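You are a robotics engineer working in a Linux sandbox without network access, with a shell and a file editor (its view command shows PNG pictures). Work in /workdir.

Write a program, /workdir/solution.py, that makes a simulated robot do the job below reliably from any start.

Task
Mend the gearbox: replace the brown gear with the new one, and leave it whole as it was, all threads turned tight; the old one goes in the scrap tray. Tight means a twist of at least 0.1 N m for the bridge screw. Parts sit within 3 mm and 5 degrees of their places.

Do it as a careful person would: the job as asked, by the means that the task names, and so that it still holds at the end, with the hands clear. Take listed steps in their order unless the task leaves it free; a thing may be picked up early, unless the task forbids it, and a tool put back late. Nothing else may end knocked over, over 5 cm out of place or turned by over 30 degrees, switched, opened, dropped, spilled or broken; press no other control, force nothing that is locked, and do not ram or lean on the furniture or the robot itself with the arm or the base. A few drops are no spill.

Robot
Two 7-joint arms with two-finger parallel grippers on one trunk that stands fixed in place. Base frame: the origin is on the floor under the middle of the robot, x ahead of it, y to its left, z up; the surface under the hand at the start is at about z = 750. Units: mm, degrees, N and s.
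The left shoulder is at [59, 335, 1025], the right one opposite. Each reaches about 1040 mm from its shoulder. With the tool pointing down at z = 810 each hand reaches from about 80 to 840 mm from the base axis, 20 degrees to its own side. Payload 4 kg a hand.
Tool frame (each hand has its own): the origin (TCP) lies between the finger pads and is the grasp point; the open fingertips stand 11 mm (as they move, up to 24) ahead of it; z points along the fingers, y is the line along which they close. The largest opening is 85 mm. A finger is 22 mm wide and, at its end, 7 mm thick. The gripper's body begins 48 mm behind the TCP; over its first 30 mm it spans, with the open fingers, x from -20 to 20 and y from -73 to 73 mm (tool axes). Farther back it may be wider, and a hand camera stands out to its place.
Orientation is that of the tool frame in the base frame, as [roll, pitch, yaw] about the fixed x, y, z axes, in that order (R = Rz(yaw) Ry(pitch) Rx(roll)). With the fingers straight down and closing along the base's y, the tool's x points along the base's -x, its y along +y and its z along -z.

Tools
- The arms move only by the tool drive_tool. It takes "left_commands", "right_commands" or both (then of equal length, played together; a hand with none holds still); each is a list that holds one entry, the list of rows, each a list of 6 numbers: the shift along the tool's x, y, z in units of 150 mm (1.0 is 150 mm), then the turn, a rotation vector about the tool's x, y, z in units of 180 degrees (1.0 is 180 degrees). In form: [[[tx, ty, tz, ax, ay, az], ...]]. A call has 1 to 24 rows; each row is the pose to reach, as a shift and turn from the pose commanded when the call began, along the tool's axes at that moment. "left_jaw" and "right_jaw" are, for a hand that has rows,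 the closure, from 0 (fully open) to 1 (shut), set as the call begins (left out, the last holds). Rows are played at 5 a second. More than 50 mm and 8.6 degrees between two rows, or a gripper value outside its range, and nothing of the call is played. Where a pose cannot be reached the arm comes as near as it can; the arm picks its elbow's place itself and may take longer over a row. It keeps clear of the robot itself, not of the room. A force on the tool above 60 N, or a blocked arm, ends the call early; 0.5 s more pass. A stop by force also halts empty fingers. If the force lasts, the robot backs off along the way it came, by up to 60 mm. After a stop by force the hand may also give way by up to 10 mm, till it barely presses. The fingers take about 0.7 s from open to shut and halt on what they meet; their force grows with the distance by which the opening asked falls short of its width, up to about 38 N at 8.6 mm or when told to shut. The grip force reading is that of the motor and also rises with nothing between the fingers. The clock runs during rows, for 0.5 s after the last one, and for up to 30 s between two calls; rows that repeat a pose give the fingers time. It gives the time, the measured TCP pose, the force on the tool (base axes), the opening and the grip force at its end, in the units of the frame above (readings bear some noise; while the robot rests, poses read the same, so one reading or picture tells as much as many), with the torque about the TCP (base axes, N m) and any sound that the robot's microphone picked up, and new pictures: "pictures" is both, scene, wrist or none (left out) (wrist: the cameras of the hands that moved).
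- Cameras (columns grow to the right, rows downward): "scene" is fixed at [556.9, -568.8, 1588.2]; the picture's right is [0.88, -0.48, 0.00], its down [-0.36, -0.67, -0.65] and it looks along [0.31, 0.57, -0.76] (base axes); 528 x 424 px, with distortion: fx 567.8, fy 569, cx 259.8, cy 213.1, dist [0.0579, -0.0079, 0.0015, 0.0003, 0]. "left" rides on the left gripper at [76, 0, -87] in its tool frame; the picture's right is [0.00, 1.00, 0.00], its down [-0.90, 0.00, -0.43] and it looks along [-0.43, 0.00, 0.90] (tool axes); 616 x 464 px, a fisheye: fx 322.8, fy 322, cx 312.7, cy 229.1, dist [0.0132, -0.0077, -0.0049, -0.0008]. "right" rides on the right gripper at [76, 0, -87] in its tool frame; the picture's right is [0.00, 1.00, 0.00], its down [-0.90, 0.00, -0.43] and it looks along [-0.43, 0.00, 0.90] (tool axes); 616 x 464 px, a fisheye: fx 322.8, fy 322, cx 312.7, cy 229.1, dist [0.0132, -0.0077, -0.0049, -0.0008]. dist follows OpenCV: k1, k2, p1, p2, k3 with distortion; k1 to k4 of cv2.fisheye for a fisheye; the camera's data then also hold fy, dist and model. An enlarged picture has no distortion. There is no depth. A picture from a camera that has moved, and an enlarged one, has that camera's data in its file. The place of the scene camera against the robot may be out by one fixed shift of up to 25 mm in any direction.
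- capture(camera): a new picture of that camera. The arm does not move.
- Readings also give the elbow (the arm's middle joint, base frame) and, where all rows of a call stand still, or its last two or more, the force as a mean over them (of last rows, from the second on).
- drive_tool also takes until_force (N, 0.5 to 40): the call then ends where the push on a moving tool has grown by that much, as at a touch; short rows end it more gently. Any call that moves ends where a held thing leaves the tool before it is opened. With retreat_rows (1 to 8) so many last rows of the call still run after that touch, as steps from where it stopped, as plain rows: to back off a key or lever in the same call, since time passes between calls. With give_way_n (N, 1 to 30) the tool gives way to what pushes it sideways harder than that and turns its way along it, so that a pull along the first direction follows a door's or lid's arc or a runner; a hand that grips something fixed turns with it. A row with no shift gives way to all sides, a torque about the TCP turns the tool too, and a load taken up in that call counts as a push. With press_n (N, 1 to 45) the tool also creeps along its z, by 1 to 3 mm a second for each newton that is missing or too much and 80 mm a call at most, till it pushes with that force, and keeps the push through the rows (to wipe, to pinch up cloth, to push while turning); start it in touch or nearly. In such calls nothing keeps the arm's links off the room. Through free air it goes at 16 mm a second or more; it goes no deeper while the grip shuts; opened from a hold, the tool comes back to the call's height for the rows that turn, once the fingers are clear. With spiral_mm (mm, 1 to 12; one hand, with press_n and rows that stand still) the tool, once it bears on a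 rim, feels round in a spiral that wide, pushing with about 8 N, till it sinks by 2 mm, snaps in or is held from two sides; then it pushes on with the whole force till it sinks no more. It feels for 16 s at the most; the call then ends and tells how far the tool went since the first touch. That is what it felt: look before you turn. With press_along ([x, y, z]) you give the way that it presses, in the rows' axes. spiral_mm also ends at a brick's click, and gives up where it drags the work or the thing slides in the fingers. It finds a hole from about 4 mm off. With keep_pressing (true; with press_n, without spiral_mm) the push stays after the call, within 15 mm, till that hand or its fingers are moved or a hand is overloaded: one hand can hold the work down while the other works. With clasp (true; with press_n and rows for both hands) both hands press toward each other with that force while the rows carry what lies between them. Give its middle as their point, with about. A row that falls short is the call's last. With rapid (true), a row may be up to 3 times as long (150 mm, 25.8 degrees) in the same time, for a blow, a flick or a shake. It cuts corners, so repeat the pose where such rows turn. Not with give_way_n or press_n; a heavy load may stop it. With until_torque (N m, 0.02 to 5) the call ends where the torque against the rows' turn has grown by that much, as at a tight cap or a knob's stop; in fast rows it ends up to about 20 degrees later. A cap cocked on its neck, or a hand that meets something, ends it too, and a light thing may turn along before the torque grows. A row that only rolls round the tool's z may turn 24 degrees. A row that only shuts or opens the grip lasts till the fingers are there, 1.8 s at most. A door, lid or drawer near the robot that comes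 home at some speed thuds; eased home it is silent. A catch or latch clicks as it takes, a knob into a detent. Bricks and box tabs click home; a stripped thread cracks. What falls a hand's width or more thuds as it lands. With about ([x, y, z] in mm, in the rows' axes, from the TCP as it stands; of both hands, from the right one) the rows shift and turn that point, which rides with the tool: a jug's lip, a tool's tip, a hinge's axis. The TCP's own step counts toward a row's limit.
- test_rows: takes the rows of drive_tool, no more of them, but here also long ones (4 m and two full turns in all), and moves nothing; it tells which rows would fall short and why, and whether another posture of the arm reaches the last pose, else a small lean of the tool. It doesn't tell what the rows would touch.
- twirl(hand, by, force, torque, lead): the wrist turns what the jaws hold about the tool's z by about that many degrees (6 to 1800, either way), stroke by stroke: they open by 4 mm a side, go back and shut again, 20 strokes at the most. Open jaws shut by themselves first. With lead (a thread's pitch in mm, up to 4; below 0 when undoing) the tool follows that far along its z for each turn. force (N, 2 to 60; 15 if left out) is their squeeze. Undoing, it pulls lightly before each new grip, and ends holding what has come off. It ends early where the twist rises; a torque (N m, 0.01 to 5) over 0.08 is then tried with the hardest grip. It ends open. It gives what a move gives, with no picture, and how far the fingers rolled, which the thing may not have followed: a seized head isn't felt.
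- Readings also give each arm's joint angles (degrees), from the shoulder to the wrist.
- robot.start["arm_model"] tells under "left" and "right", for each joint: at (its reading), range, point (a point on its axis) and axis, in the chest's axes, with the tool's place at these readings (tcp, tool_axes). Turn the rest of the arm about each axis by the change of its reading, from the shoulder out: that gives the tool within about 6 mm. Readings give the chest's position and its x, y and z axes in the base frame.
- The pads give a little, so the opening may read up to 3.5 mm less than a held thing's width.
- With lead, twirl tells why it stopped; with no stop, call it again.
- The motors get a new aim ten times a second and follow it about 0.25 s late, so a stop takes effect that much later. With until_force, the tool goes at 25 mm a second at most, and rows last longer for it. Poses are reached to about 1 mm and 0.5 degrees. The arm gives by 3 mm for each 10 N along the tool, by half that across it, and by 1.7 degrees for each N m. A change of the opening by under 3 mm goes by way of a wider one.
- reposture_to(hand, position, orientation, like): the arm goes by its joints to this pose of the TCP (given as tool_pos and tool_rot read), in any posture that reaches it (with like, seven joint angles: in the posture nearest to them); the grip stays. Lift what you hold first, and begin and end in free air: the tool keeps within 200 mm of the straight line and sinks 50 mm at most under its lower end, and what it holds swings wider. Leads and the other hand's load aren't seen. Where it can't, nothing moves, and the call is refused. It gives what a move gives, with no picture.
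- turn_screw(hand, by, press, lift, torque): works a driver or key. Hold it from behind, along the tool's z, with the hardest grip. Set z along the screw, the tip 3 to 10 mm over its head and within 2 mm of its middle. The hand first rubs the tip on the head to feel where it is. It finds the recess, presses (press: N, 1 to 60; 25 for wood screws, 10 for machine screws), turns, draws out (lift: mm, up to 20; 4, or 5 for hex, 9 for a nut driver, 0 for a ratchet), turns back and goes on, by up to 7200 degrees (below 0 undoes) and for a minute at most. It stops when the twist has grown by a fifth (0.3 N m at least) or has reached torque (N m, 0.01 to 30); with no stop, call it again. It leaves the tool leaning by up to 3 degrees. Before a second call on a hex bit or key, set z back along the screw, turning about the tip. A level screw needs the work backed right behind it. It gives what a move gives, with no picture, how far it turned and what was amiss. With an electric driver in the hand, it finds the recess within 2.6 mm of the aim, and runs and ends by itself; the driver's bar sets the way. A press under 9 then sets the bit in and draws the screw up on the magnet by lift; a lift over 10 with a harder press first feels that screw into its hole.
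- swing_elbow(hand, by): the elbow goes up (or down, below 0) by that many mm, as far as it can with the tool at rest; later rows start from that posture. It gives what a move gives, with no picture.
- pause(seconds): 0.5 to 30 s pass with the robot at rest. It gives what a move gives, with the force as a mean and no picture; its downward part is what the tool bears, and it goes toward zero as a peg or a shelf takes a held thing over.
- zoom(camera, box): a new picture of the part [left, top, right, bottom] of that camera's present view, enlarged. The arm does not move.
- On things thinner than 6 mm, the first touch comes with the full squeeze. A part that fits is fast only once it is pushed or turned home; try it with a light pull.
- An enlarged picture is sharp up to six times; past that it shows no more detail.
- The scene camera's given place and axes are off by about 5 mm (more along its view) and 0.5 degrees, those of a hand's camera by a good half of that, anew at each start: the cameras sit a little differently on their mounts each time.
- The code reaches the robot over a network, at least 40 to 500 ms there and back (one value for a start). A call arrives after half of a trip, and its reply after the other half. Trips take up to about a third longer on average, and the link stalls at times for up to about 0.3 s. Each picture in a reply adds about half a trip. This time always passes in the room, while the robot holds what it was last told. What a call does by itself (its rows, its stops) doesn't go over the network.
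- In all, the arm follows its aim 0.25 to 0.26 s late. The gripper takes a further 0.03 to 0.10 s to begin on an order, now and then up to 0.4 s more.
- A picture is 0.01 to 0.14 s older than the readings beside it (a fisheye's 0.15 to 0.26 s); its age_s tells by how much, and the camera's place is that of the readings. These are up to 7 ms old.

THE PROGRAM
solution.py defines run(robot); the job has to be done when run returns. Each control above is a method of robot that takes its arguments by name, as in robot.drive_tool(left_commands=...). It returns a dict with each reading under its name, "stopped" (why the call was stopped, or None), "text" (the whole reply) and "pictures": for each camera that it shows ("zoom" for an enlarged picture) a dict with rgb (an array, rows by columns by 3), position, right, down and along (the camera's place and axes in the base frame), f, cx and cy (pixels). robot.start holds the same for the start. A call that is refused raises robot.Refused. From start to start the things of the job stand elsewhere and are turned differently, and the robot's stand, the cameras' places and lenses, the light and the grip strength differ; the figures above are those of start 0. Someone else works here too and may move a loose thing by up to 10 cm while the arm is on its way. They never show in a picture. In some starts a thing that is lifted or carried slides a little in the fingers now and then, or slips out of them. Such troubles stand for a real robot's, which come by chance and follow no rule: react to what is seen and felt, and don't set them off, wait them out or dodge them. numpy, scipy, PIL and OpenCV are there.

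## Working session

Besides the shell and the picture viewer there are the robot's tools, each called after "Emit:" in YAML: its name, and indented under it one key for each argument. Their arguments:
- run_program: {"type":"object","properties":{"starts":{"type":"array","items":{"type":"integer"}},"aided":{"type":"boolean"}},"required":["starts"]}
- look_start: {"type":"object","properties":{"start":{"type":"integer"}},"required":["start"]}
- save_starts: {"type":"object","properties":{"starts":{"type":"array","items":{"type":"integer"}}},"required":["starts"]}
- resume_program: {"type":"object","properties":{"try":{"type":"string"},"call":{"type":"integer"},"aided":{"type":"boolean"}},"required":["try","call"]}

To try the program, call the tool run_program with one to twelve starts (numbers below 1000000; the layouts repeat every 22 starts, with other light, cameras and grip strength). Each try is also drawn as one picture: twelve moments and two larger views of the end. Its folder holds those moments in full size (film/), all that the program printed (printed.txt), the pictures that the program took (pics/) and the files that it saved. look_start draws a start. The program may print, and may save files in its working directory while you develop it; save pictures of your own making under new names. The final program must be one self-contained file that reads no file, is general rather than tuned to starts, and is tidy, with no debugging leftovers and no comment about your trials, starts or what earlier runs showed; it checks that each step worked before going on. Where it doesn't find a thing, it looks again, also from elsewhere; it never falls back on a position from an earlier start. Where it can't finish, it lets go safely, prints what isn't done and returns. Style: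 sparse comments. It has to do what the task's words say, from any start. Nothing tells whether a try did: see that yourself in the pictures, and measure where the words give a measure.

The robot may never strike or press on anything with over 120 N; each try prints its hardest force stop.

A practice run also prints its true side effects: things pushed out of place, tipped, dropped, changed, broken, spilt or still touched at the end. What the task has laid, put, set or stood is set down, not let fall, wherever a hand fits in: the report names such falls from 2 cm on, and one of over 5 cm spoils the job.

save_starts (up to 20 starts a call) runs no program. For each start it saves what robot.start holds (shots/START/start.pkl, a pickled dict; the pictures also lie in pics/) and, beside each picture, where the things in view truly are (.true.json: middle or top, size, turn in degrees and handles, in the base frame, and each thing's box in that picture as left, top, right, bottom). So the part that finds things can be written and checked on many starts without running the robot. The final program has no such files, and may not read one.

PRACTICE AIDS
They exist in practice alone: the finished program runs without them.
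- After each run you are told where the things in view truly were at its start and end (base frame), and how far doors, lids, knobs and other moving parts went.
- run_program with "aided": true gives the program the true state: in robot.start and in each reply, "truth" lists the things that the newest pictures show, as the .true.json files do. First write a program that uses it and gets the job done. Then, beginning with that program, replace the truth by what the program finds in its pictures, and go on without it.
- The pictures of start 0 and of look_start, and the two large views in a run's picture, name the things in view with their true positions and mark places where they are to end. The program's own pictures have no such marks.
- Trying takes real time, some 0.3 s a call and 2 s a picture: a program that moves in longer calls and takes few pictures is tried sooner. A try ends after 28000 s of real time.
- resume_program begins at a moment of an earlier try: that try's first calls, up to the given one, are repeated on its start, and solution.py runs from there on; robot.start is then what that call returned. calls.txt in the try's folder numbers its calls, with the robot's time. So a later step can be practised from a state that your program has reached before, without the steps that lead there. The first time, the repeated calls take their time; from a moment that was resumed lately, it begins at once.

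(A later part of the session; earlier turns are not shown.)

Emit:
run_program:
  starts: [2,14,17,19]
  aided: true

```text
start 2: the program ran to its end; ended at 61 s after 38 calls; force stops 0; side effects: none; picture: runs/010_start2/film.png
truly, at the start (base frame, mm): new gear middle [749.0, -130.0, 773.0], turned -104.0 degrees; blue output gear middle [696.0, 44.0, 832.0], turned 3.0 degrees; red bearing bridge middle [696.0, 78.0, 852.0], turned -90.0 degrees; bridge screw middle [696.0, 150.0, 844.0], turned -90.0 degrees; bridge screw middle [696.0, 6.0, 844.0], turned -90.0 degrees; brown gear middle [696.0, 82.0, 827.0], turned 84.0 degrees; drive scrap top [690.0, 342.0, 762.0], turned -90.0 degrees; yellow cross screwdriver middle [622.0, -110.0, 773.0], turned -90.0 degrees; scrap tray middle [690.0, 342.0, 770.0], turned -90.0 degrees; gearbox frame middle [696.0, 78.0, 803.0], turned -90.0 degrees; repair board middle [670.0, 80.0, 759.0], turned -90.0 degrees; ball bearing middle [835.0, -100.0, 753.0], turned -90.0 degrees; green idler wheel middle [850.0, -160.0, 756.0], turned -90.0 degrees; parts scale tare button middle [839.0, -15.0, 769.0], slid to -0.0 (shut 0.0, open 2.0)
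truly, at the end (base frame, mm): new gear middle [749.0, -130.0, 773.0], turned -104.0 degrees; blue output gear middle [696.0, 44.0, 832.0], turned 3.0 degrees; red bearing bridge middle [696.0, 78.0, 852.0], turned -90.0 degrees; bridge screw middle [696.0, 150.0, 844.0], turned -90.0 degrees; bridge screw middle [696.0, 6.0, 844.0], turned -90.0 degrees; brown gear middle [696.0, 82.0, 827.0], turned 84.0 degrees; drive scrap top [690.0, 342.0, 762.0], turned -90.0 degrees; scrap tray middle [690.0, 342.0, 770.0], turned -90.0 degrees; yellow cross screwdriver middle [622.0, -110.0, 773.0], turned -90.0 degrees; gearbox frame middle [696.0, 78.0, 803.0], turned -90.0 degrees; repair board middle [670.0, 80.0, 759.0], turned -90.0 degrees
truly, parts that move: parts scale tare button slides from 0 (shut) to 2 (open) mm: -0 at the start, -0 to -0 on the way, -0 at the end; tight bore of the green idler wheel slides from 0 (shut) to 5 (open) mm: 0 at the start, 0 to 0 on the way, 0 at the end
1  0.1] T [-0.01 -0.01  0.02] gap 85.1 0.1 q7 -49.4  
 #14 picture 4 right
 #15 30.1 r n7 [ 681.4 -121.6  950.7] e [ 0.6  -0.21 -0.57] [-0.1 -0.2  0.1] F [ 0.   0.7 -0.7] T [-0.07 -0.03  0.  ] gap 85.1 0.0 q7 -31.4  
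 #16 picture 5 right
 #17 31.2 r n1 [ 697.5 -128.1  910.1] e [1.44 1.05 0.08] [-0.1 -0.   0. ] F [-0.6 -1.2 -0.3] T [ 0.02 -0.01  0.04] gap 85.1 0.0 q7 -31.1  
 #18 32.6 r n4 [ 698.  -129.   851.7] e [1.85 0.31 0.52] [-0.1 -0.1  0. ] F [-0.4 -0.4  0.1] T [-0.02 -0.03  0.01] gap 85.1 0.1 q7 -33.0  
 #19 picture 6 right
 #20 33.8 r n2 [ 696.2 -128.7  909.6] e [ 0.04  0.5  -0.33] [-0.1  0.   0. ] F [-1.   0.5 -0.5] T [-0.04  0.   -0.03] gap 85.1 0.0 q7 -32.2  
 #21 35.8 r n7 [ 714.8 -162.4  909.5] e [-0.86 -0.11 -0.41] [0.1 0.2 0. ] F [0.4 0.8 0. ] T [-0.04 -0.02  0.01] gap 85.1 0.1 q7 26.5  
 #22 37.2 r n4 [ 714.9 -161.7  854.4] e [-0.78  0.47 -0.83] [-0.   0.1 -0.1] F [-0.7  0.  -0.4] T [-0.01 -0.03 -0.02] gap 85.1 0.1 q7 26.3  
 #23 picture 7 right
 #24 38.4 r n2 [ 714.8 -163.3  910.7] e [-0.72 -0.93  0.57] [ 0.1  0.  -0.1] F [ 0.4  0.9 -0.6] T [ 0.   -0.01  0.  ] gap 85.1 0.0 q7 26.6  
 #25 40.7 r n8 [ 430.  -331.6  998.3] e [-0.   -1.31 -1.39] [-0.  -0.3  0.1] F [-0.1  0.1 -0.2] T [-0.01 -0.01 -0.05] gap 85.1 0.2 q7 28.6  
 #26 42.8 l n7 [617.9 106.7 910. ] e [ 0.66 -0.72  0.  ] [ 0.2  0.3 -0. ] F [0.7 0.7 0.7] T [-0.04  0.04  0.01] gap 85.2 0.0 q7 7.6  
 #27 44.0 l n3 [618.  107.1 903.1] e [ 0.9  -0.47 -0.17] [-0.2 -0.  -0. ] F [ 0.2 -0.1 -0.1] T [-0.01  0.    0.01] gap 85.2 0.1 q7 7.1  
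 #28 picture 8 left
 #29 44.9 l n1 [616.8 106.9 909.8] e [-0.3  -0.67 -0.2 ] [-0.2 -0.  -0. ] F [-0.3 -0.3 -0.3] T [0.04 0.01 0.02] gap 85.2 0.0 q7 7.2  
 #30 48.1 l n13 [664.6  78.  944.4] e [-0.33  0.83  0.08] [-0.2 -0.1  0.1] F [-0.6 -0.8 -0.9] T [-0.01 -0.04 -0.01] gap 85.2 0.0 q7 -54.5  
 #31 picture 9 left
 #32 53.1 l n21 [670.7 100.4 944. ] e [-0.28  0.31  0.39] [ 0.1 -0.3 -0.1] F [-0.5 -0.1  0.2] T [ 0.01  0.01 -0.01] gap 85.2 0.0 q7 70.5  
 #33 picture 10 left
 #34 56.8 l n15 [644.   76.1 934. ] e [ 1.16 -0.26  0.18] [-0.   0.1  0.1] F [-0.3  0.4 -1.1] T [-0.01  0.02  0.  ] gap 85.2 0.1 q7 -20.1  
 #35 picture 11 left
 #36 59.0 l n7 [600.3 256.3 941.8] e [-1.53 -0.02 -1.16] [-0.   0.1 -0. ] F [-0.1  0.6  0.1] T [0.03 0.01 0.  ] gap 85.2 0.0 q7 2.2  
 #37 picture 12 left
 #38 60.9 l n5 [428.7 330.  999.7] e [-1.07  0.   -0.25] [-0.1 -0.2  0.2] F [-0.1  0.3 -0.5] T [-0.04 -0.06  0.  ] gap 85.2 0.2 q7 34.8  
wall 1797970214.3169205 59.474958181381226

start 14: the program ran to its end; ended at 66 s after 38 calls; force stops 0; side effects: none; picture: runs/010_start14/film.png
truly, at the start (base frame, mm): new gear middle [738.0, -77.0, 770.0], turned -162.0 degrees; blue output gear middle [646.0, -106.0, 832.0], turned 3.0 degrees; red bearing bridge middle [646.0, -72.0, 852.0], turned -90.0 degrees; bridge screw middle [646.0, 0.0, 844.0], turned -90.0 degrees; bridge screw middle [646.0, -144.0, 844.0], turned -90.0 degrees; brown gear middle [646.0, -68.0, 827.0], turned 84.0 degrees; drive scrap top [640.0, 192.0, 762.0], turned -90.0 degrees; scrap tray middle [640.0, 192.0, 770.0], turned -90.0 degrees; gearbox frame middle [646.0, -72.0, 803.0], turned -90.0 degrees; repair board middle [620.0, -70.0, 759.0], turned -90.0 degrees; yellow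 cross screwdriver middle [572.0, -260.0, 773.0], turned -90.0 degrees; parts tray middle [825.0, 115.0, 760.0], turned -90.0 degrees; thumb nut middle [800.0, 310.0, 764.0], turned -63.0 degrees; clamp plate middle [800.0, 310.0, 762.0], turned -63.0 degrees
truly, at the end (base frame, mm): new gear middle [738.0, -77.0, 770.0], turned -162.0 degrees; blue output gear middle [646.0, -106.0, 832.0], turned 3.0 degrees; red bearing bridge middle [646.0, -72.0, 852.0], turned -90.0 degrees; bridge screw middle [646.0, 0.0, 844.0], turned -90.0 degrees; bridge screw middle [646.0, -144.0, 844.0], turned -90.0 degrees; brown gear middle [646.0, -68.0, 827.0], turned 84.0 degrees; drive scrap top [640.0, 192.0, 762.0], turned -90.0 degrees; yellow cross screwdriver middle [572.0, -260.0, 773.0], turned -90.0 degrees; scrap tray middle [640.0, 192.0, 770.0], turned -90.0 degrees; repair board middle [620.0, -70.0, 759.0], turned -90.0 degrees; gearbox frame middle [646.0, -72.0, 803.0], turned -90.0 degrees; thumb nut middle [800.0, 310.0, 764.0], turned -63.0 degrees; ball bearing middle [785.0, -250.0, 753.0], turned -90.0 degrees; tight bore of the green idler wheel middle [800.0, -310.0, 758.0], slid to 0.0 (shut 0.0, open 5.0); green idler wheel middle [800.0, -310.0, 756.0], turned -90.0 degrees; clamp plate middle [800.0, 310.0, 762.0], turned -63.0 degrees
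truly, parts that move: parts scale tare button slides from 0 (shut) to 2 (open) mm: -0 at the start, -0 to -0 on the way, -0 at the end; tight bore of the green idler wheel slides from 0 (shut) to 5 (open) mm: 0 at the start, 0 to 0 on the way, 0 at the end
 T [-0.02  0.    0.01] gap 85.2 0.1 q7 -158.0  
 #14 picture 4 right
 #15 34.8 r n7 [ 630.3 -272.4  951.9] e [ 0.15 -0.34  0.31] [0.1 0.  0.1] F [0.3 0.3 0.2] T [-0.01  0.    0.01] gap 85.2 0.1 q7 -130.5  
 #16 picture 5 right
 #17 36.5 r n5 [685.  -76.8 908.9] e [ 0.62  0.14 -0.83] [-0.1  0.1 -0. ] F [ 0.3 -0.7  0.4] T [0.04 0.02 0.  ] gap 85.2 0.1 q7 -162.2  
 #18 37.8 r n4 [684.9 -77.2 847.9] e [ 0.56 -0.17 -0.17] [ 0.1 -0.   0.1] F [ 0.4  0.4 -0.4] T [ 0.    0.   -0.01] gap 85.2 0.0 q7 -158.7  
 #19 picture 6 right
 #20 38.9 r n2 [685.4 -77.4 910.8] e [ 0.84 -0.29  0.63] [ 0.1 -0.   0.1] F [ 0.3  0.3 -0.3] T [ 0.01  0.01 -0.02] gap 85.2 0.1 q7 -161.8  
 #21 40.9 r n7 [ 704.4 -110.2  911.2] e [-0.39 -0.09  0.96] [-0.1 -0.1  0.1] F [ 0.5 -0.2  1.1] T [ 0.01 -0.04  0.01] gap 85.2 0.0 q7 -111.9  
 #22 42.2 r n4 [ 701.8 -110.6  852.7] e [-2.49 -0.41  0.15] [-0.1 -0.1  0. ] F [-0.6  0.8  0.2] T [-0.01  0.    0.01] gap 85.2 0.0 q7 -107.7  
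 #23 picture 7 right
 #24 43.3 r n2 [ 703.2 -112.1  909.8] e [-0.88 -1.55 -0.16] [-0.1 -0.  -0.1] F [0.6 0.1 0.8] T [ 0.04 -0.04  0.02] gap 85.2 0.0 q7 -111.8  
 #25 45.6 r n9 [ 429.2 -329.4 1001.1] e [-0.65  0.49  0.9 ] [ 0.4 -0.1  0.1] F [ 0.2 -0.1  0.8] T [-0.04  0.   -0.01] gap 85.2 0.0 q7 -96.7  
 #26 48.0 l n9 [573.9 -21.8 909.7] e [-2.66  1.11 -0.25] [0.1 0.  0.1] F [ 0.1  0.9 -0.2] T [-0.01  0.01  0.01] gap 85.1 0.0 q7 12.5  
 #27 49.1 l n3 [575.4 -22.1 902. ] e [-1.72  1.04 -0.42] [ 0.1 -0.  -0. ] F [ 0.4  0.5 -0.7] T [ 0.03 -0.01  0.01] gap 85.1 0.1 q7 12.4  
 #28 picture 8 left
 #29 50.0 l n1 [576.  -22.3 910.6] e [-1.12  0.84  0.6 ] [ 0.1 -0.  -0. ] F [0.9 0.6 0.2] T [-0.02  0.01  0.01] gap 85.1 0.0 q7 12.5  
 #30 53.2 l n13 [613.5 -63.8 943.2] e [0.11 0.4  0.05] [ 0.1 -0.   0.1] F [-0.1 -0.7 -0.4] T [ 0.04  0.01 -0.02] gap 85.1 0.1 q7 -54.8  
 #31 picture 9 left
 #32 58.0 l n21 [630.4 -45.2 943.9] e [ 0.66 -0.18  0.08] [-0.1  0.1 -0. ] F [-0.6 -0.4 -0.1] T [-0.01 -0.01  0.01] gap 85.1 0.0 q7 73.6  
 #33 picture 10 left
 #34 62.1 l n17 [591.5 -71.1 932.7] e [-0.45 -0.38 -0.33] [ 0.   0.1 -0. ] F [ 0.3 -0.3 -0.5] T [ 0.03  0.   -0.03] gap 85.1 0.0 q7 -31.8  
 #35 picture 11 left
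 #36 64.1 l n7 [551.4 108.5 941.3] e [-0.15 -0.78 -1.  ] [-0.   0.1 -0. ] F [-0.3  0.2 -0.4] T [-0.01 -0.01  0.01] gap 85.1 0.1 q7 -18.5  
 #37 picture 12 left
 #38 66.0 l n6 [430.2 331.8 999.9] e [ 0.16  1.48 -0.08] [-0.1 -0.3 -0.1] F [-0.7  0.5 -0.6] T [-0.03  0.   -0.02] gap 85.1 0.0 q7 37.9  
wall 1797970223.9546273 66.91663193702698

start 17: the program ran to its end; ended at 64 s after 38 calls; force stops 0; side effects: none; picture: runs/010_start17/film.png
truly, at the start (base frame, mm): new gear middle [744.0, -274.0, 773.0], turned 32.0 degrees; blue output gear middle [696.0, -156.0, 832.0], turned 3.0 degrees; red bearing bridge middle [696.0, -122.0, 852.0], turned -90.0 degrees; bridge screw middle [696.0, -50.0, 844.0], turned -90.0 degrees; bridge screw middle [696.0, -194.0, 844.0], turned -90.0 degrees; brown gear middle [696.0, -118.0, 827.0], turned 84.0 degrees; drive scrap top [690.0, 142.0, 762.0], turned -90.0 degrees; scrap tray middle [690.0, 142.0, 770.0], turned -90.0 degrees; yellow cross screwdriver middle [622.0, -310.0, 773.0], turned -90.0 degrees; gearbox frame middle [696.0, -122.0, 803.0], turned -90.0 degrees; repair board middle [670.0, -120.0, 759.0], turned -90.0 degrees
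truly, at the end (base frame, mm): new gear middle [744.0, -274.0, 773.0], turned 32.0 degrees; blue output gear middle [696.0, -156.0, 832.0], turned 3.0 degrees; red bearing bridge middle [696.0, -122.0, 852.0], turned -90.0 degrees; bridge screw middle [696.0, -50.0, 844.0], turned -90.0 degrees; bridge screw middle [696.0, -194.0, 844.0], turned -90.0 degrees; brown gear middle [696.0, -118.0, 827.0], turned 84.0 degrees; drive scrap top [690.0, 142.0, 762.0], turned -90.0 degrees; yellow cross screwdriver middle [622.0, -310.0, 773.0], turned -90.0 degrees; scrap tray middle [690.0, 142.0, 770.0], turned -90.0 degrees; repair board middle [670.0, -120.0, 759.0], turned -90.0 degrees; gearbox frame middle [696.0, -122.0, 803.0], turned -90.0 degrees
truly, parts that move: parts scale tare button slides from 0 (shut) to 2 (open) mm: -0 at the start, -0 to -0 on the way, -0 at the end; tight bore of the green idler wheel slides from 0 (shut) to 5 (open) mm: 0 at the start, 0 to 0 on the way, 0 at the end
 T [0.02 0.02 0.02] gap 85.1 0.0 q7 -58.6  
 #14 picture 4 right
 #15 30.9 r n7 [ 681.  -321.4  950.8] e [ 0.3   0.54 -0.61] [-0.   0.1  0.1] F [-0.1 -0.3  0.5] T [ 0.04 -0.02  0.03] gap 85.1 0.1 q7 -32.4  
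 #16 picture 5 right
 #17 32.0 r n2 [ 692.  -273.4  908.1] e [ 1.04  0.61 -1.56] [-0.   0.2  0.1] F [ 0.5  0.7 -0.4] T [ 0.    0.04 -0.05] gap 85.1 0.0 q7 -40.9  
 #18 33.4 r n4 [ 690.3 -273.5  849.1] e [-0.36  0.53 -1.73] [-0.1 -0.1  0. ] F [ 0.2 -0.6  0.5] T [ 0.01 -0.01 -0.01] gap 85.1 0.1 q7 -48.5  
 #19 picture 6 right
 #20 34.5 r n2 [ 690.2 -274.9  909.1] e [-0.37 -0.71 -0.74] [-0.1 -0.1  0. ] F [ 0.1 -0.4  0.2] T [ 0.02  0.   -0.01] gap 85.1 0.1 q7 -41.4  
 #21 36.6 r n7 [ 710.9 -308.2  909.5] e [-0.41 -1.14 -0.41] [-0.1 -0.1 -0. ] F [-0.5  0.6  0. ] T [-0.01  0.04 -0.02] gap 85.1 0.0 q7 22.4  
 #22 38.0 r n4 [ 713.1 -306.3  854.9] e [ 1.39  0.41 -0.54] [ 0. -0.  0.] F [-0.6 -0.2 -0.3] T [-0.01 -0.02  0.01] gap 85.1 0.0 q7 20.6  
 #23 picture 7 right
 #24 39.1 r n2 [ 713.1 -309.8  910.2] e [ 1.14 -2.53  0.16] [-0.1 -0.1 -0.1] F [-0.3 -0.6 -1. ] T [ 0.   -0.04  0.01] gap 85.1 0.1 q7 22.7  
 #25 41.9 r n7 [ 429.8 -330.  1002.4] e [-0.16  0.    1.97] [ 0.  -0.1 -0. ] F [ 0.7 -0.1 -0.5] T [-0.03 -0.02  0.03] gap 85.1 0.0 q7 3.9  
 #26 44.7 l n11 [625.3 -70.6 909.4] e [-0.83  1.13 -0.5 ] [-0.1 -0.   0. ] F [-0.5  0.3 -0.3] T [-0.08  0.01 -0.07] gap 85.1 0.0 q7 21.9  
 #27 45.9 l n3 [624.7 -71.8 900.5] e [-1.32  0.14 -0.56] [-0.2 -0.1  0. ] F [0.  0.5 0.7] T [0.02 0.   0.  ] gap 85.1 0.1 q7 21.7  
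 #28 picture 8 left
 #29 46.8 l n1 [625.8 -71.8 910.1] e [-0.18  0.11  0.08] [-0.2 -0.1 -0. ] F [-0.2 -0.7  0.1] T [-0.01  0.04  0.  ] gap 85.1 0.0 q7 21.8  
 #30 50.0 l n13 [ 663.9 -115.8  943.7] e [ 1.15 -0.23  0.21] [0.1 0.  0.1] F [ 0.1 -0.6 -0.1] T [-0.01  0.   -0.03] gap 85.1 0.0 q7 -60.1  
 #31 picture 9 left
 #32 54.9 l n21 [679.9 -93.3 943.7] e [ 0.24 -0.51  0.05] [-0.2 -0.  -0.1] F [0.  0.5 0. ] T [ 0.01  0.04 -0.01] gap 85.1 0.1 q7 77.8  
 #33 picture 10 left
 #34 59.1 l n17 [ 640.5 -122.3  931.7] e [ 0.17 -0.57 -0.7 ] [ 0.1 -0.1 -0. ] F [-1.1  0.1  0.3] T [ 0.    0.01 -0.01] gap 85.1 0.1 q7 -30.0  
 #35 picture 11 left
 #36 61.2 l n7 [602.6  56.7 941.1] e [ 2.33 -1.46 -0.71] [ 0.1 -0.1 -0. ] F [-0.5  0.3 -0.5] T [-0.06 -0.03 -0.04] gap 85.1 0.1 q7 -11.3  
 #37 picture 12 left
 #38 64.3 l n8 [ 430.2  330.1 1000.9] e [0.16 0.08 0.74] [ 0.2  0.2 -0.1] F [0.3 0.3 0.1] T [0.02 0.01 0.05] gap 85.1 0.0 q7 39.3  
wall 1797970219.4870954 65.13449025154114

start 19: the program ran to its end; ended at 68 s after 38 calls; force stops 0; side effects: none; picture: runs/010_start19/film.png
truly, at the start (base frame, mm): new gear middle [726.0, -305.0, 772.0], turned 95.0 degrees; blue output gear middle [646.0, -56.0, 832.0], turned 3.0 degrees; red bearing bridge middle [646.0, -22.0, 852.0], turned -90.0 degrees; bridge screw middle [646.0, 50.0, 844.0], turned -90.0 degrees; bridge screw middle [646.0, -94.0, 844.0], turned -90.0 degrees; brown gear middle [646.0, -18.0, 827.0], turned 84.0 degrees; drive scrap top [640.0, 242.0, 762.0], turned -90.0 degrees; scrap tray middle [640.0, 242.0, 770.0], turned -90.0 degrees; yellow cross screwdriver middle [572.0, -210.0, 773.0], turned -90.0 degrees; gearbox frame middle [646.0, -22.0, 803.0], turned -90.0 degrees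; repair board middle [620.0, -20.0, 759.0], turned -90.0 degrees; thumb nut middle [800.0, 360.0, 764.0], turned -63.0 degrees; clamp plate middle [800.0, 360.0, 762.0], turned -63.0 degrees; parts tray middle [825.0, 165.0, 760.0], turned -90.0 degrees
truly, at the end (base frame, mm): new gear middle [726.0, -305.0, 772.0], turned 95.0 degrees; blue output gear middle [646.0, -56.0, 832.0], turned 3.0 degrees; red bearing bridge middle [646.0, -22.0, 852.0], turned -90.0 degrees; bridge screw middle [646.0, 50.0, 844.0], turned -90.0 degrees; bridge screw middle [646.0, -94.0, 844.0], turned -90.0 degrees; brown gear middle [646.0, -18.0, 827.0], turned 84.0 degrees; drive scrap top [640.0, 242.0, 762.0], turned -90.0 degrees; yellow cross screwdriver middle [572.0, -210.0, 773.0], turned -90.0 degrees; scrap tray middle [640.0, 242.0, 770.0], turned -90.0 degrees; repair board middle [620.0, -20.0, 759.0], turned -90.0 degrees; thumb nut middle [800.0, 360.0, 764.0], turned -63.0 degrees; gearbox frame middle [646.0, -22.0, 803.0], turned -90.0 degrees; clamp plate middle [800.0, 360.0, 762.0], turned -63.0 degrees; tight bore of the green idler wheel middle [800.0, -260.0, 758.0], slid to 0.0 (shut 0.0, open 5.0); green idler wheel middle [800.0, -260.0, 756.0], turned -90.0 degrees
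truly, parts that move: parts scale tare button slides from 0 (shut) to 2 (open) mm: -0 at the start, -0 to -0 on the way, -0 at the end; tight bore of the green idler wheel slides from 0 (shut) to 5 (open) mm: 0 at the start, 0 to 0 on the way, 0 at the end; press ram slides from 0 (shut) to 34 (open) mm: 0 at the start, 0 to 0 on the way, 0 at the end
1  0.  -0.1] F [ 0.  -0.4 -0.6] T [-0.01 -0.01  0.  ] gap 85.3 0.0 q7 -66.2  
 #14 picture 4 right
 #15 32.7 r n7 [ 631.6 -223.5  953.6] e [ 0.61 -0.31  1.59] [-0.1  0.  -0.1] F [ 0.3 -0.4 -0.1] T [-0.02 -0.01 -0.01] gap 85.3 0.0 q7 -41.4  
 #16 picture 5 right
 #17 34.4 r n3 [ 674.4 -304.9  908.3] e [ 1.13  0.74 -1.39] [ 0.1  0.1 -0. ] F [-0.2 -0.2 -0.3] T [-0.01  0.   -0.04] gap 85.3 0.0 q7 -32.9  
 #18 36.0 r n4 [ 673.9 -306.4  850.4] e [ 0.72 -0.49  0.05] [-0.1  0.1 -0.1] F [-0.3 -0.3  0.2] T [0.   0.   0.01] gap 85.3 0.1 q7 -38.2  
 #19 picture 6 right
 #20 37.5 r n2 [ 673.6 -306.   910.5] e [ 0.34 -0.08  0.41] [-0.1 -0.  -0. ] F [ 0.2 -0.1 -0.6] T [-0.01 -0.01  0.02] gap 85.3 0.0 q7 -32.2  
 #21 39.6 r n7 [ 693.9 -337.9  909.9] e [-0.14  0.13 -0.08] [ 0.1 -0.   0.1] F [ 0.5 -0.1 -0.3] T [0.02 0.02 0.01] gap 85.3 0.1 q7 28.6  
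 #22 41.1 r n4 [ 693.4 -338.9  855.9] e [-0.55 -0.69  1.01] [ 0.1 -0.  -0.1] F [ 0.   1.  -0.6] T [0.02 0.02 0.01] gap 85.3 0.0 q7 27.7  
 #23 picture 7 right
 #24 42.6 r n2 [ 693.  -338.7  910.8] e [-0.78 -0.4   0.66] [ 0.1 -0.  -0. ] F [-0.4 -0.3 -2.1] T [ 0.01 -0.04  0.  ] gap 85.3 0.0 q7 28.2  
 #25 44.9 r n7 [ 428.6 -329.8  998.5] e [-1.15  0.16 -1.23] [-0.1 -0.3  0.1] F [0.2 0.9 1.1] T [-0.01  0.03  0.  ] gap 85.3 0.1 q7 12.6  
 #26 47.2 l n8 [573.9  21.6 910.7] e [1.42 0.17 0.58] [ 0.1  0.1 -0. ] F [-0.3 -0.4  0.1] T [ 0.05  0.02 -0.03] gap 85.3 0.0 q7 24.8  
 #27 48.5 l n3 [573.4  21.3 901.5] e [ 1.   -0.08  0.41] [ 0.   0.1 -0. ] F [-0.4  0.1  0.2] T [-0.02  0.02 -0.02] gap 85.3 0.0 q7 24.3  
 #28 picture 8 left
 #29 49.9 l n1 [573.4  21.4 909.8] e [ 0.82  0.02 -0.16] [0.  0.1 0.1] F [-0.2  0.3  0.6] T [0.04 0.01 0.01] gap 85.3 0.0 q7 24.5  
 #30 53.2 l n13 [611.8 -19.4 943.2] e [-0.88 -0.26 -0.24] [ 0.2 -0.1 -0. ] F [-0.2  0.5 -0.9] T [0.01 0.01 0.02] gap 85.3 0.0 q7 -48.4  
 #31 picture 9 left
 #32 58.6 l n21 [626.9   5.7 943.6] e [ 0.49 -0.38  0.42] [ 0.1 -0.1  0.1] F [0.4 0.5 0.6] T [0.06 0.02 0.  ] gap 85.3 0.0 q7 78.7  
 #33 picture 10 left
 #34 62.9 l n16 [590.5 -23.1 931.8] e [ 0.1  -0.23 -0.42] [-0. -0. -0.] F [ 0.2 -0.3  0. ] T [ 0.   -0.02  0.  ] gap 85.3 0.1 q7 -21.2  
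 #35 picture 11 left
 #36 65.4 l n7 [548.6 156.3 941.9] e [-1.11 -0.59  0.13] [-0. -0. -0.] F [ 0.1 -0.1  0.4] T [ 0.02 -0.04 -0.03] gap 85.3 0.0 q7 -3.1  
 #37 picture 12 left
 #38 67.5 l n5 [431.7 329.4 999.4] e [ 1.39 -0.49 -0.49] [-0.1 -0.3 -0.2] F [0.1 0.5 0.3] T [0. 0. 0.] gap 85.3 0.1 q7 39.6  
wall 1797970222.4262798 68.07695817947388
```

```bash
cd /workdir; grep wall runs/01*/printed.txt; cat runs/010*/printed.txt | cut -c1-220
```

```text
runs/010_start14/printed.txt:wall 1797970157.0379956
runs/010_start14/printed.txt:wall 1797970223.9546273 66.91663193702698
runs/010_start17/printed.txt:wall 1797970154.352605
runs/010_start17/printed.txt:wall 1797970219.4870954 65.13449025154114
runs/010_start19/printed.txt:wall 1797970154.3493218
runs/010_start19/printed.txt:wall 1797970222.4262798 68.07695817947388
runs/010_start2/printed.txt:wall 1797970154.8419628
runs/010_start2/printed.txt:wall 1797970214.3169205 59.474958181381226
wall 1797970157.0379956
 #1 4.8 l n21 [ 429.4  330.  1000.9] e [-0.5   0.    0.75] [-0.1 -0.2 -0. ] F [ 0.6 -0.7 -0.2] T [-0.02  0.04  0.01] gap 85.1 0.1 q7 30.9  
 #2 9.8 r n22 [ 540.1  -81.9 1022.6] e [ 0.05 -0.43 -0.22] [0.1 0.1 0. ] F [0.8 0.1 0.1] T [0.05 0.02 0.05] gap 85.2 0.1 q7 -33.0  
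 #3 11.3 r n5 [ 559.3  -60.1 1009. ] e [-0.58 -0.08 -0.83] [-0.1  0.  -0. ] F [-0.3  0.2 -0.6] T [-0.02  0.01  0.  ] gap 85.2 0.2 q7 -57.8  
 #4 picture 0 right
 #5 17.5 r n11 [ 559.8 -110.5  908.2] e [ 0.88 -0.06 -1.49] [-0.1  0.1  0.2] F [ 0.4 -0.3  1.2] T [ 0.02 -0.01  0.03] gap 85.2 0.2 q7 -53.5  
 #6 19.6 r n4 [ 558.6 -112.6  821.4] e [-0.11 -1.79  0.09] [-0.  -0.1 -0.1] F [ 0.6  0.4 -0.5] T [0.   0.   0.01] gap 85.2 0.1 q7 -63.4  
 #7 picture 1 right
 #8 20.8 r n2 [ 557.1 -111.2  911.7] e [-1.32 -0.32  1.4 ] [-0.  -0.1 -0.1] F [-0.1 -0.3 -0.3] T [ 0.01  0.   -0.01] gap 85.2 0.1 q7 -74.0  
 #9 24.7 r n17 [602.6 -79.5 936.4] e [0.17 0.04 0.02] [-0.2 -0.   0.2] F [ 0.2  0.9 -0.1] T [ 0.04 -0.02  0.01] gap 85.2 0.1 q7 -175.3  ['right hand out of reach, approached as far as the arm can: row 13 (row 13: joint 7
 #10 picture 2 right
 #11 29.1 r n19 [623.8 -95.5 942.5] e [ 0.01  0.37 -0.08] [ 0.  -0.1  0.1] F [0.2 0.  0.6] T [ 0.    0.   -0.02] gap 85.2 0.0 q7 -67.6  
 #12 picture 3 right
 #13 32.8 r n15 [592.3 -71.3 932.4] e [0.42 0.43 0.19] [-0.2 -0.1  0.1] F [-0.5 -0.3  0.4] T [-0.02  0.    0.01] gap 85.2 0.1 q7 -158.0  
 #14 picture 4 right
 #15 34.8 r n7 [ 630.3 -272.4  951.9] e [ 0.15 -0.34  0.31] [0.1 0.  0.1] F [0.3 0.3 0.2] T [-0.01  0.    0.01] gap 85.2 0.1 q7 -130.5  
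 #16 picture 5 right
 #17 36.5 r n5 [685.  -76.8 908.9] e [ 0.62  0.14 -0.83] [-0.1  0.1 -0. ] F [ 0.3 -0.7  0.4] T [0.04 0.02 0.  ] gap 85.2 0.1 q7 -162.2  
 #18 37.8 r n4 [684.9 -77.2 847.9] e [ 0.56 -0.17 -0.17] [ 0.1 -0.   0.1] F [ 0.4  0.4 -0.4] T [ 0.    0.   -0.01] gap 85.2 0.0 q7 -158.7  
 #19 picture 6 right
 #20 38.9 r n2 [685.4 -77.4 910.8] e [ 0.84 -0.29  0.63] [ 0.1 -0.   0.1] F [ 0.3  0.3 -0.3] T [ 0.01  0.01 -0.02] gap 85.2 0.1 q7 -161.8  
 #21 40.9 r n7 [ 704.4 -110.2  911.2] e [-0.39 -0.09  0.96] [-0.1 -0.1  0.1] F [ 0.5 -0.2  1.1] T [ 0.01 -0.04  0.01] gap 85.2 0.0 q7 -111.9  
 #22 42.2 r n4 [ 701.8 -110.6  852.7] e [-2.49 -0.41  0.15] [-0.1 -0.1  0. ] F [-0.6  0.8  0.2] T [-0.01  0.    0.01] gap 85.2 0.0 q7 -107.7  
 #23 picture 7 right
 #24 43.3 r n2 [ 703.2 -112.1  909.8] e [-0.88 -1.55 -0.16] [-0.1 -0.  -0.1] F [0.6 0.1 0.8] T [ 0.04 -0.04  0.02] gap 85.2 0.0 q7 -111.8  
 #25 45.6 r n9 [ 429.2 -329.4 1001.1] e [-0.65  0.49  0.9 ] [ 0.4 -0.1  0.1] F [ 0.2 -0.1  0.8] T [-0.04  0.   -0.01] gap 85.2 0.0 q7 -96.7  
 #26 48.0 l n9 [573.9 -21.8 909.7] e [-2.66  1.11 -0.25] [0.1 0.  0.1] F [ 0.1  0.9 -0.2] T [-0.01  0.01  0.01] gap 85.1 0.0 q7 12.5  
 #27 49.1 l n3 [575.4 -22.1 902. ] e [-1.72  1.04 -0.42] [ 0.1 -0.  -0. ] F [ 0.4  0.5 -0.7] T [ 0.03 -0.01  0.01] gap 85.1 0.1 q7 12.4  
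 #28 picture 8 left
 #29 50.0 l n1 [576.  -22.3 910.6] e [-1.12  0.84  0.6 ] [ 0.1 -0.  -0. ] F [0.9 0.6 0.2] T [-0.02  0.01  0.01] gap 85.1 0.0 q7 12.5  
 #30 53.2 l n13 [613.5 -63.8 943.2] e [0.11 0.4  0.05] [ 0.1 -0.   0.1] F [-0.1 -0.7 -0.4] T [ 0.04  0.01 -0.02] gap 85.1 0.1 q7 -54.8  
 #31 picture 9 left
 #32 58.0 l n21 [630.4 -45.2 943.9] e [ 0.66 -0.18  0.08] [-0.1  0.1 -0. ] F [-0.6 -0.4 -0.1] T [-0.01 -0.01  0.01] gap 85.1 0.0 q7 73.6  
 #33 picture 10 left
 #34 62.1 l n17 [591.5 -71.1 932.7] e [-0.45 -0.38 -0.33] [ 0.   0.1 -0. ] F [ 0.3 -0.3 -0.5] T [ 0.03  0.   -0.03] gap 85.1 0.0 q7 -31.8  
 #35 picture 11 left
 #36 64.1 l n7 [551.4 108.5 941.3] e [-0.15 -0.78 -1.  ] [-0.   0.1 -0. ] F [-0.3  0.2 -0.4] T [-0.01 -0.01  0.01] gap 85.1 0.1 q7 -18.5  
 #37 picture 12 left
 #38 66.0 l n6 [430.2 331.8 999.9] e [ 0.16  1.48 -0.08] [-0.1 -0.3 -0.1] F [-0.7  0.5 -0.6] T [-0.03  0.   -0.02] gap 85.1 0.0 q7 37.9  
wall 1797970223.9546273 66.91663193702698
wall 1797970154.352605
 #1 4.8 l n21 [ 429.8  329.3 1000.3] e [-0.17 -0.58  0.25] [0.1 0.  0. ] F [-0.5 -0.5  0.5] T [0.   0.03 0.  ] gap 85.1 0.0 q7 32.7  
 #2 9.9 r n22 [ 548.5  -90.1 1021.5] e [2.06 0.31 0.38] [0.1 0.1 0.1] F [-0.9  0.5 -0.1] T [-0.01  0.    0.  ] gap 85.1 0.0 q7 -31.5  
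 #3 11.5 r n5 [ 561.5  -59.1 1009.6] e [ 1.24  0.75 -0.33] [-0.1  0.1 -0. ] F [ 0.  -1.3 -0.4] T [-0.01  0.    0.  ] gap 85.1 0.1 q7 -57.4  
 #4 picture 0 right
 #5 14.4 r n5 [ 616.8 -148.1  912. ] e [0.43 0.09 1.65] [ 0.1 -0.2 -0. ] F [0.2 0.1 0. ] T [ 0.   -0.01  0.02] gap 85.1 0.0 q7 -48.3  
 #6 15.6 r n3 [ 616.4 -148.4  902.7] e [ 0.1  -0.15  0.87] [ 0.1 -0.1 -0. ] F [ 0.3 -0.2  0.3] T [ 0.    0.02 -0.01] gap 85.1 0.1 q7 -47.7  
 #7 picture 1 right
 #8 16.5 r n1 [ 616.4 -147.6  911.1] e [0.09 0.53 0.9 ] [ 0.1 -0.1 -0. ] F [ 0.9  0.2 -0.3] T [-0.01  0.02 -0.02] gap 85.1 0.1 q7 -48.1  
 #9 20.3 r n13 [ 664.1 -119.4  942.2] e [ 0.49 -0.15 -0.28] [-0.2  0.1 -0.1] F [-0.5  0.8  0.6] T [0.01 0.02 0.  ] gap 85.1 0.0 q7 -88.3  
 #10 picture 2 right
 #11 25.2 r n21 [ 670.5 -143.2  942.3] e [-0.98  0.21 -0.26] [ 0.  -0.1  0. ] F [ 0.5 -0.1  0.2] T [0.01 0.01 0.06] gap 85.1 0.2 q7 40.0  
 #12 picture 3 right
 #13 28.8 r n14 [ 641.6 -123.1  933.1] e [-0.48 -0.79  0.76] [0.1 0.1 0. ] F [ 0.  -1.6  0.4] T [0.02 0.02 0.02] gap 85.1 0.0 q7 -58.6  
 #14 picture 4 right
 #15 30.9 r n7 [ 681.  -321.4  950.8] e [ 0.3   0.54 -0.61] [-0.   0.1  0.1] F [-0.1 -0.3  0.5] T [ 0.04 -0.02  0.03] gap 85.1 0.1 q7 -32.4  
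 #16 picture 5 right
 #17 32.0 r n2 [ 692.  -273.4  908.1] e [ 1.04  0.61 -1.56] [-0.   0.2  0.1] F [ 0.5  0.7 -0.4] T [ 0.    0.04 -0.05] gap 85.1 0.0 q7 -40.9  
 #18 33.4 r n4 [ 690.3 -273.5  849.1] e [-0.36  0.53 -1.73] [-0.1 -0.1  0. ] F [ 0.2 -0.6  0.5] T [ 0.01 -0.01 -0.01] gap 85.1 0.1 q7 -48.5  
 #19 picture 6 right
 #20 34.5 r n2 [ 690.2 -274.9  909.1] e [-0.37 -0.71 -0.74] [-0.1 -0.1  0. ] F [ 0.1 -0.4  0.2] T [ 0.02  0.   -0.01] gap 85.1 0.1 q7 -41.4  
 #21 36.6 r n7 [ 710.9 -308.2  909.5] e [-0.41 -1.14 -0.41] [-0.1 -0.1 -0. ] F [-0.5  0.6  0. ] T [-0.01  0.04 -0.02] gap 85.1 0.0 q7 22.4  
 #22 38.0 r n4 [ 713.1 -306.3  854.9] e [ 1.39  0.41 -0.54] [ 0. -0.  0.] F [-0.6 -0.2 -0.3] T [-0.01 -0.02  0.01] gap 85.1 0.0 q7 20.6  
 #23 picture 7 right
 #24 39.1 r n2 [ 713.1 -309.8  910.2] e [ 1.14 -2.53  0.16] [-0.1 -0.1 -0.1] F [-0.3 -0.6 -1. ] T [ 0.   -0.04  0.01] gap 85.1 0.1 q7 22.7  
 #25 41.9 r n7 [ 429.8 -330.  1002.4] e [-0.16  0.    1.97] [ 0.  -0.1 -0. ] F [ 0.7 -0.1 -0.5] T [-0.03 -0.02  0.03] gap 85.1 0.0 q7 3.9  
 #26 44.7 l n11 [625.3 -70.6 909.4] e [-0.83  1.13 -0.5 ] [-0.1 -0.   0. ] F [-0.5  0.3 -0.3] T [-0.08  0.01 -0.07] gap 85.1 0.0 q7 21.9  
 #27 45.9 l n3 [624.7 -71.8 900.5] e [-1.32  0.14 -0.56] [-0.2 -0.1  0. ] F [0.  0.5 0.7] T [0.02 0.   0.  ] gap 85.1 0.1 q7 21.7  
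 #28 picture 8 left
 #29 46.8 l n1 [625.8 -71.8 910.1] e [-0.18  0.11  0.08] [-0.2 -0.1 -0. ] F [-0.2 -0.7  0.1] T [-0.01  0.04  0.  ] gap 85.1 0.0 q7 21.8  
 #30 50.0 l n13 [ 663.9 -115.8  943.7] e [ 1.15 -0.23  0.21] [0.1 0.  0.1] F [ 0.1 -0.6 -0.1] T [-0.01  0.   -0.03] gap 85.1 0.0 q7 -60.1  
 #31 picture 9 left
 #32 54.9 l n21 [679.9 -93.3 943.7] e [ 0.24 -0.51  0.05] [-0.2 -0.  -0.1] F [0.  0.5 0. ] T [ 0.01  0.04 -0.01] gap 85.1 0.1 q7 77.8  
 #33 picture 10 left
 #34 59.1 l n17 [ 640.5 -122.3  931.7] e [ 0.17 -0.57 -0.7 ] [ 0.1 -0.1 -0. ] F [-1.1  0.1  0.3] T [ 0.    0.01 -0.01] gap 85.1 0.1 q7 -30.0  
 #35 picture 11 left
 #36 61.2 l n7 [602.6  56.7 941.1] e [ 2.33 -1.46 -0.71] [ 0.1 -0.1 -0. ] F [-0.5  0.3 -0.5] T [-0.06 -0.03 -0.04] gap 85.1 0.1 q7 -11.3  
 #37 picture 12 left
 #38 64.3 l n8 [ 430.2  330.1 1000.9] e [0.16 0.08 0.74] [ 0.2  0.2 -0.1] F [0.3 0.3 0.1] T [0.02 0.01 0.05] gap 85.1 0.0 q7 39.3  
wall 1797970219.4870954 65.13449025154114
wall 1797970154.3493218
 #1 4.9 l n21 [ 428.9  329.9 1000.3] e [-0.92 -0.08  0.25] [ 0.1 -0.1  0.1] F [-0.4 -0.2  0.6] T [ 0.03 -0.04 -0.02] gap 85.3 0.0 q7 32.0  
 #2 10.0 r n22 [ 544.1  -74.4 1017.1] e [ 0.47  0.05 -0.01] [-0.   0.4 -0.1] F [ 0.6 -0.6  0.1] T [-0.02 -0.01 -0.01] gap 85.3 0.0 q7 -26.9  
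 #3 11.8 r n5 [ 559.6  -60.3 1009.7] e [-0.33 -0.25 -0.25] [-0.2  0.  -0.1] F [0.6 0.9 0. ] T [ 0.01  0.03 -0.02] gap 85.3 0.0 q7 -50.6  
 #4 picture 0 right
 #5 14.5 r n6 [572.5 -61.3 911.8] e [0.2  0.3  1.49] [ 0.1 -0.   0.1] F [-0.4  0.2  0.2] T [0.03 0.02 0.  ] gap 85.3 0.0 q7 -43.5  
 #6 15.8 r n3 [571.9 -62.8 902.2] e [-0.3  -0.94  0.26] [0. 0. 0.] F [-0.2 -0.1  0.2] T [ 0.01  0.   -0.02] gap 85.3 0.0 q7 -42.8  
 #7 picture 1 right
 #8 17.1 r n1 [571.9 -61.3 910.2] e [-0.25  0.46  0.16] [0. 0. 0.] F [-0.6  0.4  1.1] T [0.01 0.02 0.01] gap 85.3 0.0 q7 -43.2  
 #9 20.7 r n13 [612.3 -25.6 942.6] e [-0.81 -0.18  0.16] [-0.1  0.1 -0. ] F [-0.3 -0.7  0.3] T [0.04 0.02 0.04] gap 85.3 0.1 q7 -84.3  
 #10 picture 2 right
 #11 26.0 r n21 [626.8 -47.5 941.8] e [ 0.47 -0.55 -0.82] [ 0.1 -0.1 -0.1] F [-0.2  0.1  0.3] T [ 0.01 -0.02  0.  ] gap 85.3 0.2 q7 41.9  
 #12 picture 3 right
 #13 30.3 r n16 [593.  -22.7 931.8] e [ 0.43  0.09 -0.42] [-0.1  0.  -0.1] F [ 0.  -0.4 -0.6] T [-0.01 -0.01  0.  ] gap 85.3 0.0 q7 -66.2  
 #14 picture 4 right
 #15 32.7 r n7 [ 631.6 -223.5  953.6] e [ 0.61 -0.31  1.59] [-0.1  0.  -0.1] F [ 0.3 -0.4 -0.1] T [-0.02 -0.01 -0.01] gap 85.3 0.0 q7 -41.4  
 #16 picture 5 right
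 #17 34.4 r n3 [ 674.4 -304.9  908.3] e [ 1.13  0.74 -1.39] [ 0.1  0.1 -0. ] F [-0.2 -0.2 -0.3] T [-0.01  0.   -0.04] gap 85.3 0.0 q7 -32.9  
 #18 36.0 r n4 [ 673.9 -306.4  850.4] e [ 0.72 -0.49  0.05] [-0.1  0.1 -0.1] F [-0.3 -0.3  0.2] T [0.   0.   0.01] gap 85.3 0.1 q7 -38.2  
 #19 picture 6 right
 #20 37.5 r n2 [ 673.6 -306.   910.5] e [ 0.34 -0.08  0.41] [-0.1 -0.  -0. ] F [ 0.2 -0.1 -0.6] T [-0.01 -0.01  0.02] gap 85.3 0.0 q7 -32.2  
 #21 39.6 r n7 [ 693.9 -337.9  909.9] e [-0.14  0.13 -0.08] [ 0.1 -0.   0.1] F [ 0.5 -0.1 -0.3] T [0.02 0.02 0.01] gap 85.3 0.1 q7 28.6  
 #22 41.1 r n4 [ 693.4 -338.9  855.9] e [-0.55 -0.69  1.01] [ 0.1 -0.  -0.1] F [ 0.   1.  -0.6] T [0.02 0.02 0.01] gap 85.3 0.0 q7 27.7  
 #23 picture 7 right
 #24 42.6 r n2 [ 693.  -338.7  910.8] e [-0.78 -0.4   0.66] [ 0.1 -0.  -0. ] F [-0.4 -0.3 -2.1] T [ 0.01 -0.04  0.  ] gap 85.3 0.0 q7 28.2  
 #25 44.9 r n7 [ 428.6 -329.8  998.5] e [-1.15  0.16 -1.23] [-0.1 -0.3  0.1] F [0.2 0.9 1.1] T [-0.01  0.03  0.  ] gap 85.3 0.1 q7 12.6  
 #26 47.2 l n8 [573.9  21.6 910.7] e [1.42 0.17 0.58] [ 0.1  0.1 -0. ] F [-0.3 -0.4  0.1] T [ 0.05  0.02 -0.03] gap 85.3 0.0 q7 24.8  
 #27 48.5 l n3 [573.4  21.3 901.5] e [ 1.   -0.08  0.41] [ 0.   0.1 -0. ] F [-0.4  0.1  0.2] T [-0.02  0.02 -0.02] gap 85.3 0.0 q7 24.3  
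 #28 picture 8 left
 #29 49.9 l n1 [573.4  21.4 909.8] e [ 0.82  0.02 -0.16] [0.  0.1 0.1] F [-0.2  0.3  0.6] T [0.04 0.01 0.01] gap 85.3 0.0 q7 24.5  
 #30 53.2 l n13 [611.8 -19.4 943.2] e [-0.88 -0.26 -0.24] [ 0.2 -0.1 -0. ] F [-0.2  0.5 -0.9] T [0.01 0.01 0.02] gap 85.3 0.0 q7 -48.4  
 #31 picture 9 left
 #32 58.6 l n21 [626.9   5.7 943.6] e [ 0.49 -0.38  0.42] [ 0.1 -0.1  0.1] F [0.4 0.5 0.6] T [0.06 0.02 0.  ] gap 85.3 0.0 q7 78.7  
 #33 picture 10 left
 #34 62.9 l n16 [590.5 -23.1 931.8] e [ 0.1  -0.23 -0.42] [-0. -0. -0.] F [ 0.2 -0.3  0. ] T [ 0.   -0.02  0.  ] gap 85.3 0.1 q7 -21.2  
 #35 picture 11 left
 #36 65.4 l n7 [548.6 156.3 941.9] e [-1.11 -0.59  0.13] [-0. -0. -0.] F [ 0.1 -0.1  0.4] T [ 0.02 -0.04 -0.03] gap 85.3 0.0 q7 -3.1  
 #37 picture 12 left
 #38 67.5 l n5 [431.7 329.4 999.4] e [ 1.39 -0.49 -0.49] [-0.1 -0.3 -0.2] F [0.1 0.5 0.3] T [0. 0. 0.] gap 85.3 0.1 q7 39.6  
wall 1797970222.4262798 68.07695817947388
wall 1797970154.8419628
 #1 4.8 l n21 [ 429.6  329.5 1000.4] e [-0.33 -0.42  0.33] [-0.1  0.1 -0.1] F [-0.3  0.3 -0.2] T [-0.04  0.    0.01] gap 85.2 0.0 q7 29.8  
 #2 9.8 r n22 [ 555.9  -70.2 1011.8] e [ 0.18 -0.13  0.29] [ 0.2 -0.   0.1] F [-1.   0.2  0.2] T [ 0.   -0.03  0.01] gap 85.1 0.0 q7 -20.3  
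 #3 11.4 r n5 [ 561.1  -59.6 1010.5] e [0.91 0.33 0.41] [-0.1  0.1  0.2] F [-0.1 -0.2 -0.3] T [ 0.04 -0.03  0.01] gap 85.1 0.2 q7 -43.4  
 #4 picture 0 right
 #5 13.7 r n7 [625.5  33.5 910.9] e [0.35 0.21 0.74] [ 0.2  0.  -0.1] F [-0.3 -0.9  0.2] T [ 0.02  0.   -0.02] gap 85.1 0.1 q7 -29.2  
 #6 14.9 r n3 [625.9  32.9 901.6] e [ 0.68 -0.29  0.07] [ 0.2  0.  -0.1] F [-0.3 -0.6  0.6] T [ 0.   -0.02 -0.02] gap 85.1 0.0 q7 -28.8  
 #7 picture 1 right
 #8 15.8 r n1 [623.8  33.3 910.7] e [-1.17  0.09  0.58] [ 0.2 -0.  -0.1] F [0.8 0.  0.9] T [-0.04  0.02  0.01] gap 85.1 0.0 q7 -28.9  
 #9 19.0 r n13 [663.4  74.  943.5] e [-0.71  0.68  0.74] [-0.  0.  0.] F [-0.1  0.4  0.3] T [ 0.02  0.02 -0.03] gap 85.1 0.0 q7 -71.4  
 #10 picture 2 right
 #11 24.0 r n21 [677.   50.5 942.6] e [-0.16 -0.35  0.25] [ 0.  -0.   0.1] F [0.6 0.3 0.1] T [-0.01 -0.03  0.01] gap 85.1 0.0 q7 60.7  
 #12 picture 3 right
 #13 27.9 r n16 [642.   78.2 931.9] e [-0.15 -0.35 -0.11] [-0.1 -0.2  0.1] F [-1.   0.1  0.1] T [-0.01 -0.01  0.02] gap 85.1 0.1 q7 -49.4  
 #14 picture 4 right
 #15 30.1 r n7 [ 681.4 -121.6  950.7] e [ 0.6  -0.21 -0.57] [-0.1 -0.2  0.1] F [ 0.   0.7 -0.7] T [-0.07 -0.03  0.  ] gap 85.1 0.0 q7 -31.4  
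 #16 picture 5 right
 #17 31.2 r n1 [ 697.5 -128.1  910.1] e [1.44 1.05 0.08] [-0.1 -0.   0. ] F [-0.6 -1.2 -0.3] T [ 0.02 -0.01  0.04] gap 85.1 0.0 q7 -31.1  
 #18 32.6 r n4 [ 698.  -129.   851.7] e [1.85 0.31 0.52] [-0.1 -0.1  0. ] F [-0.4 -0.4  0.1] T [-0.02 -0.03  0.01] gap 85.1 0.1 q7 -33.0  
 #19 picture 6 right
 #20 33.8 r n2 [ 696.2 -128.7  909.6] e [ 0.04  0.5  -0.33] [-0.1  0.   0. ] F [-1.   0.5 -0.5] T [-0.04  0.   -0.03] gap 85.1 0.0 q7 -32.2  
 #21 35.8 r n7 [ 714.8 -162.4  909.5] e [-0.86 -0.11 -0.41] [0.1 0.2 0. ] F [0.4 0.8 0. ] T [-0.04 -0.02  0.01] gap 85.1 0.1 q7 26.5  
 #22 37.2 r n4 [ 714.9 -161.7  854.4] e [-0.78  0.47 -0.83] [-0.   0.1 -0.1] F [-0.7  0.  -0.4] T [-0.01 -0.03 -0.02] gap 85.1 0.1 q7 26.3  
 #23 picture 7 right
 #24 38.4 r n2 [ 714.8 -163.3  910.7] e [-0.72 -0.93  0.57] [ 0.1  0.  -0.1] F [ 0.4  0.9 -0.6] T [ 0.   -0.01  0.  ] gap 85.1 0.0 q7 26.6  
 #25 40.7 r n8 [ 430.  -331.6  998.3] e [-0.   -1.31 -1.39] [-0.  -0.3  0.1] F [-0.1  0.1 -0.2] T [-0.01 -0.01 -0.05] gap 85.1 0.2 q7 28.6  
 #26 42.8 l n7 [617.9 106.7 910. ] e [ 0.66 -0.72  0.  ] [ 0.2  0.3 -0. ] F [0.7 0.7 0.7] T [-0.04  0.04  0.01] gap 85.2 0.0 q7 7.6  
 #27 44.0 l n3 [618.  107.1 903.1] e [ 0.9  -0.47 -0.17] [-0.2 -0.  -0. ] F [ 0.2 -0.1 -0.1] T [-0.01  0.    0.01] gap 85.2 0.1 q7 7.1  
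 #28 picture 8 left
 #29 44.9 l n1 [616.8 106.9 909.8] e [-0.3  -0.67 -0.2 ] [-0.2 -0.  -0. ] F [-0.3 -0.3 -0.3] T [0.04 0.01 0.02] gap 85.2 0.0 q7 7.2  
 #30 48.1 l n13 [664.6  78.  944.4] e [-0.33  0.83  0.08] [-0.2 -0.1  0.1] F [-0.6 -0.8 -0.9] T [-0.01 -0.04 -0.01] gap 85.2 0.0 q7 -54.5  
 #31 picture 9 left
 #32 53.1 l n21 [670.7 100.4 944. ] e [-0.28  0.31  0.39] [ 0.1 -0.3 -0.1] F [-0.5 -0.1  0.2] T [ 0.01  0.01 -0.01] gap 85.2 0.0 q7 70.5  
 #33 picture 10 left
 #34 56.8 l n15 [644.   76.1 934. ] e [ 1.16 -0.26  0.18] [-0.   0.1  0.1] F [-0.3  0.4 -1.1] T [-0.01  0.02  0.  ] gap 85.2 0.1 q7 -20.1  
 #35 picture 11 left
 #36 59.0 l n7 [600.3 256.3 941.8] e [-1.53 -0.02 -1.16] [-0.   0.1 -0. ] F [-0.1  0.6  0.1] T [0.03 0.01 0.  ] gap 85.2 0.0 q7 2.2  
 #37 picture 12 left
 #38 60.9 l n5 [428.7 330.  999.7] e [-1.07  0.   -0.25] [-0.1 -0.2  0.2] F [-0.1  0.3 -0.5] T [-0.04 -0.06  0.  ] gap 85.2 0.2 q7 34.8  
wall 1797970214.3169205 59.474958181381226
```

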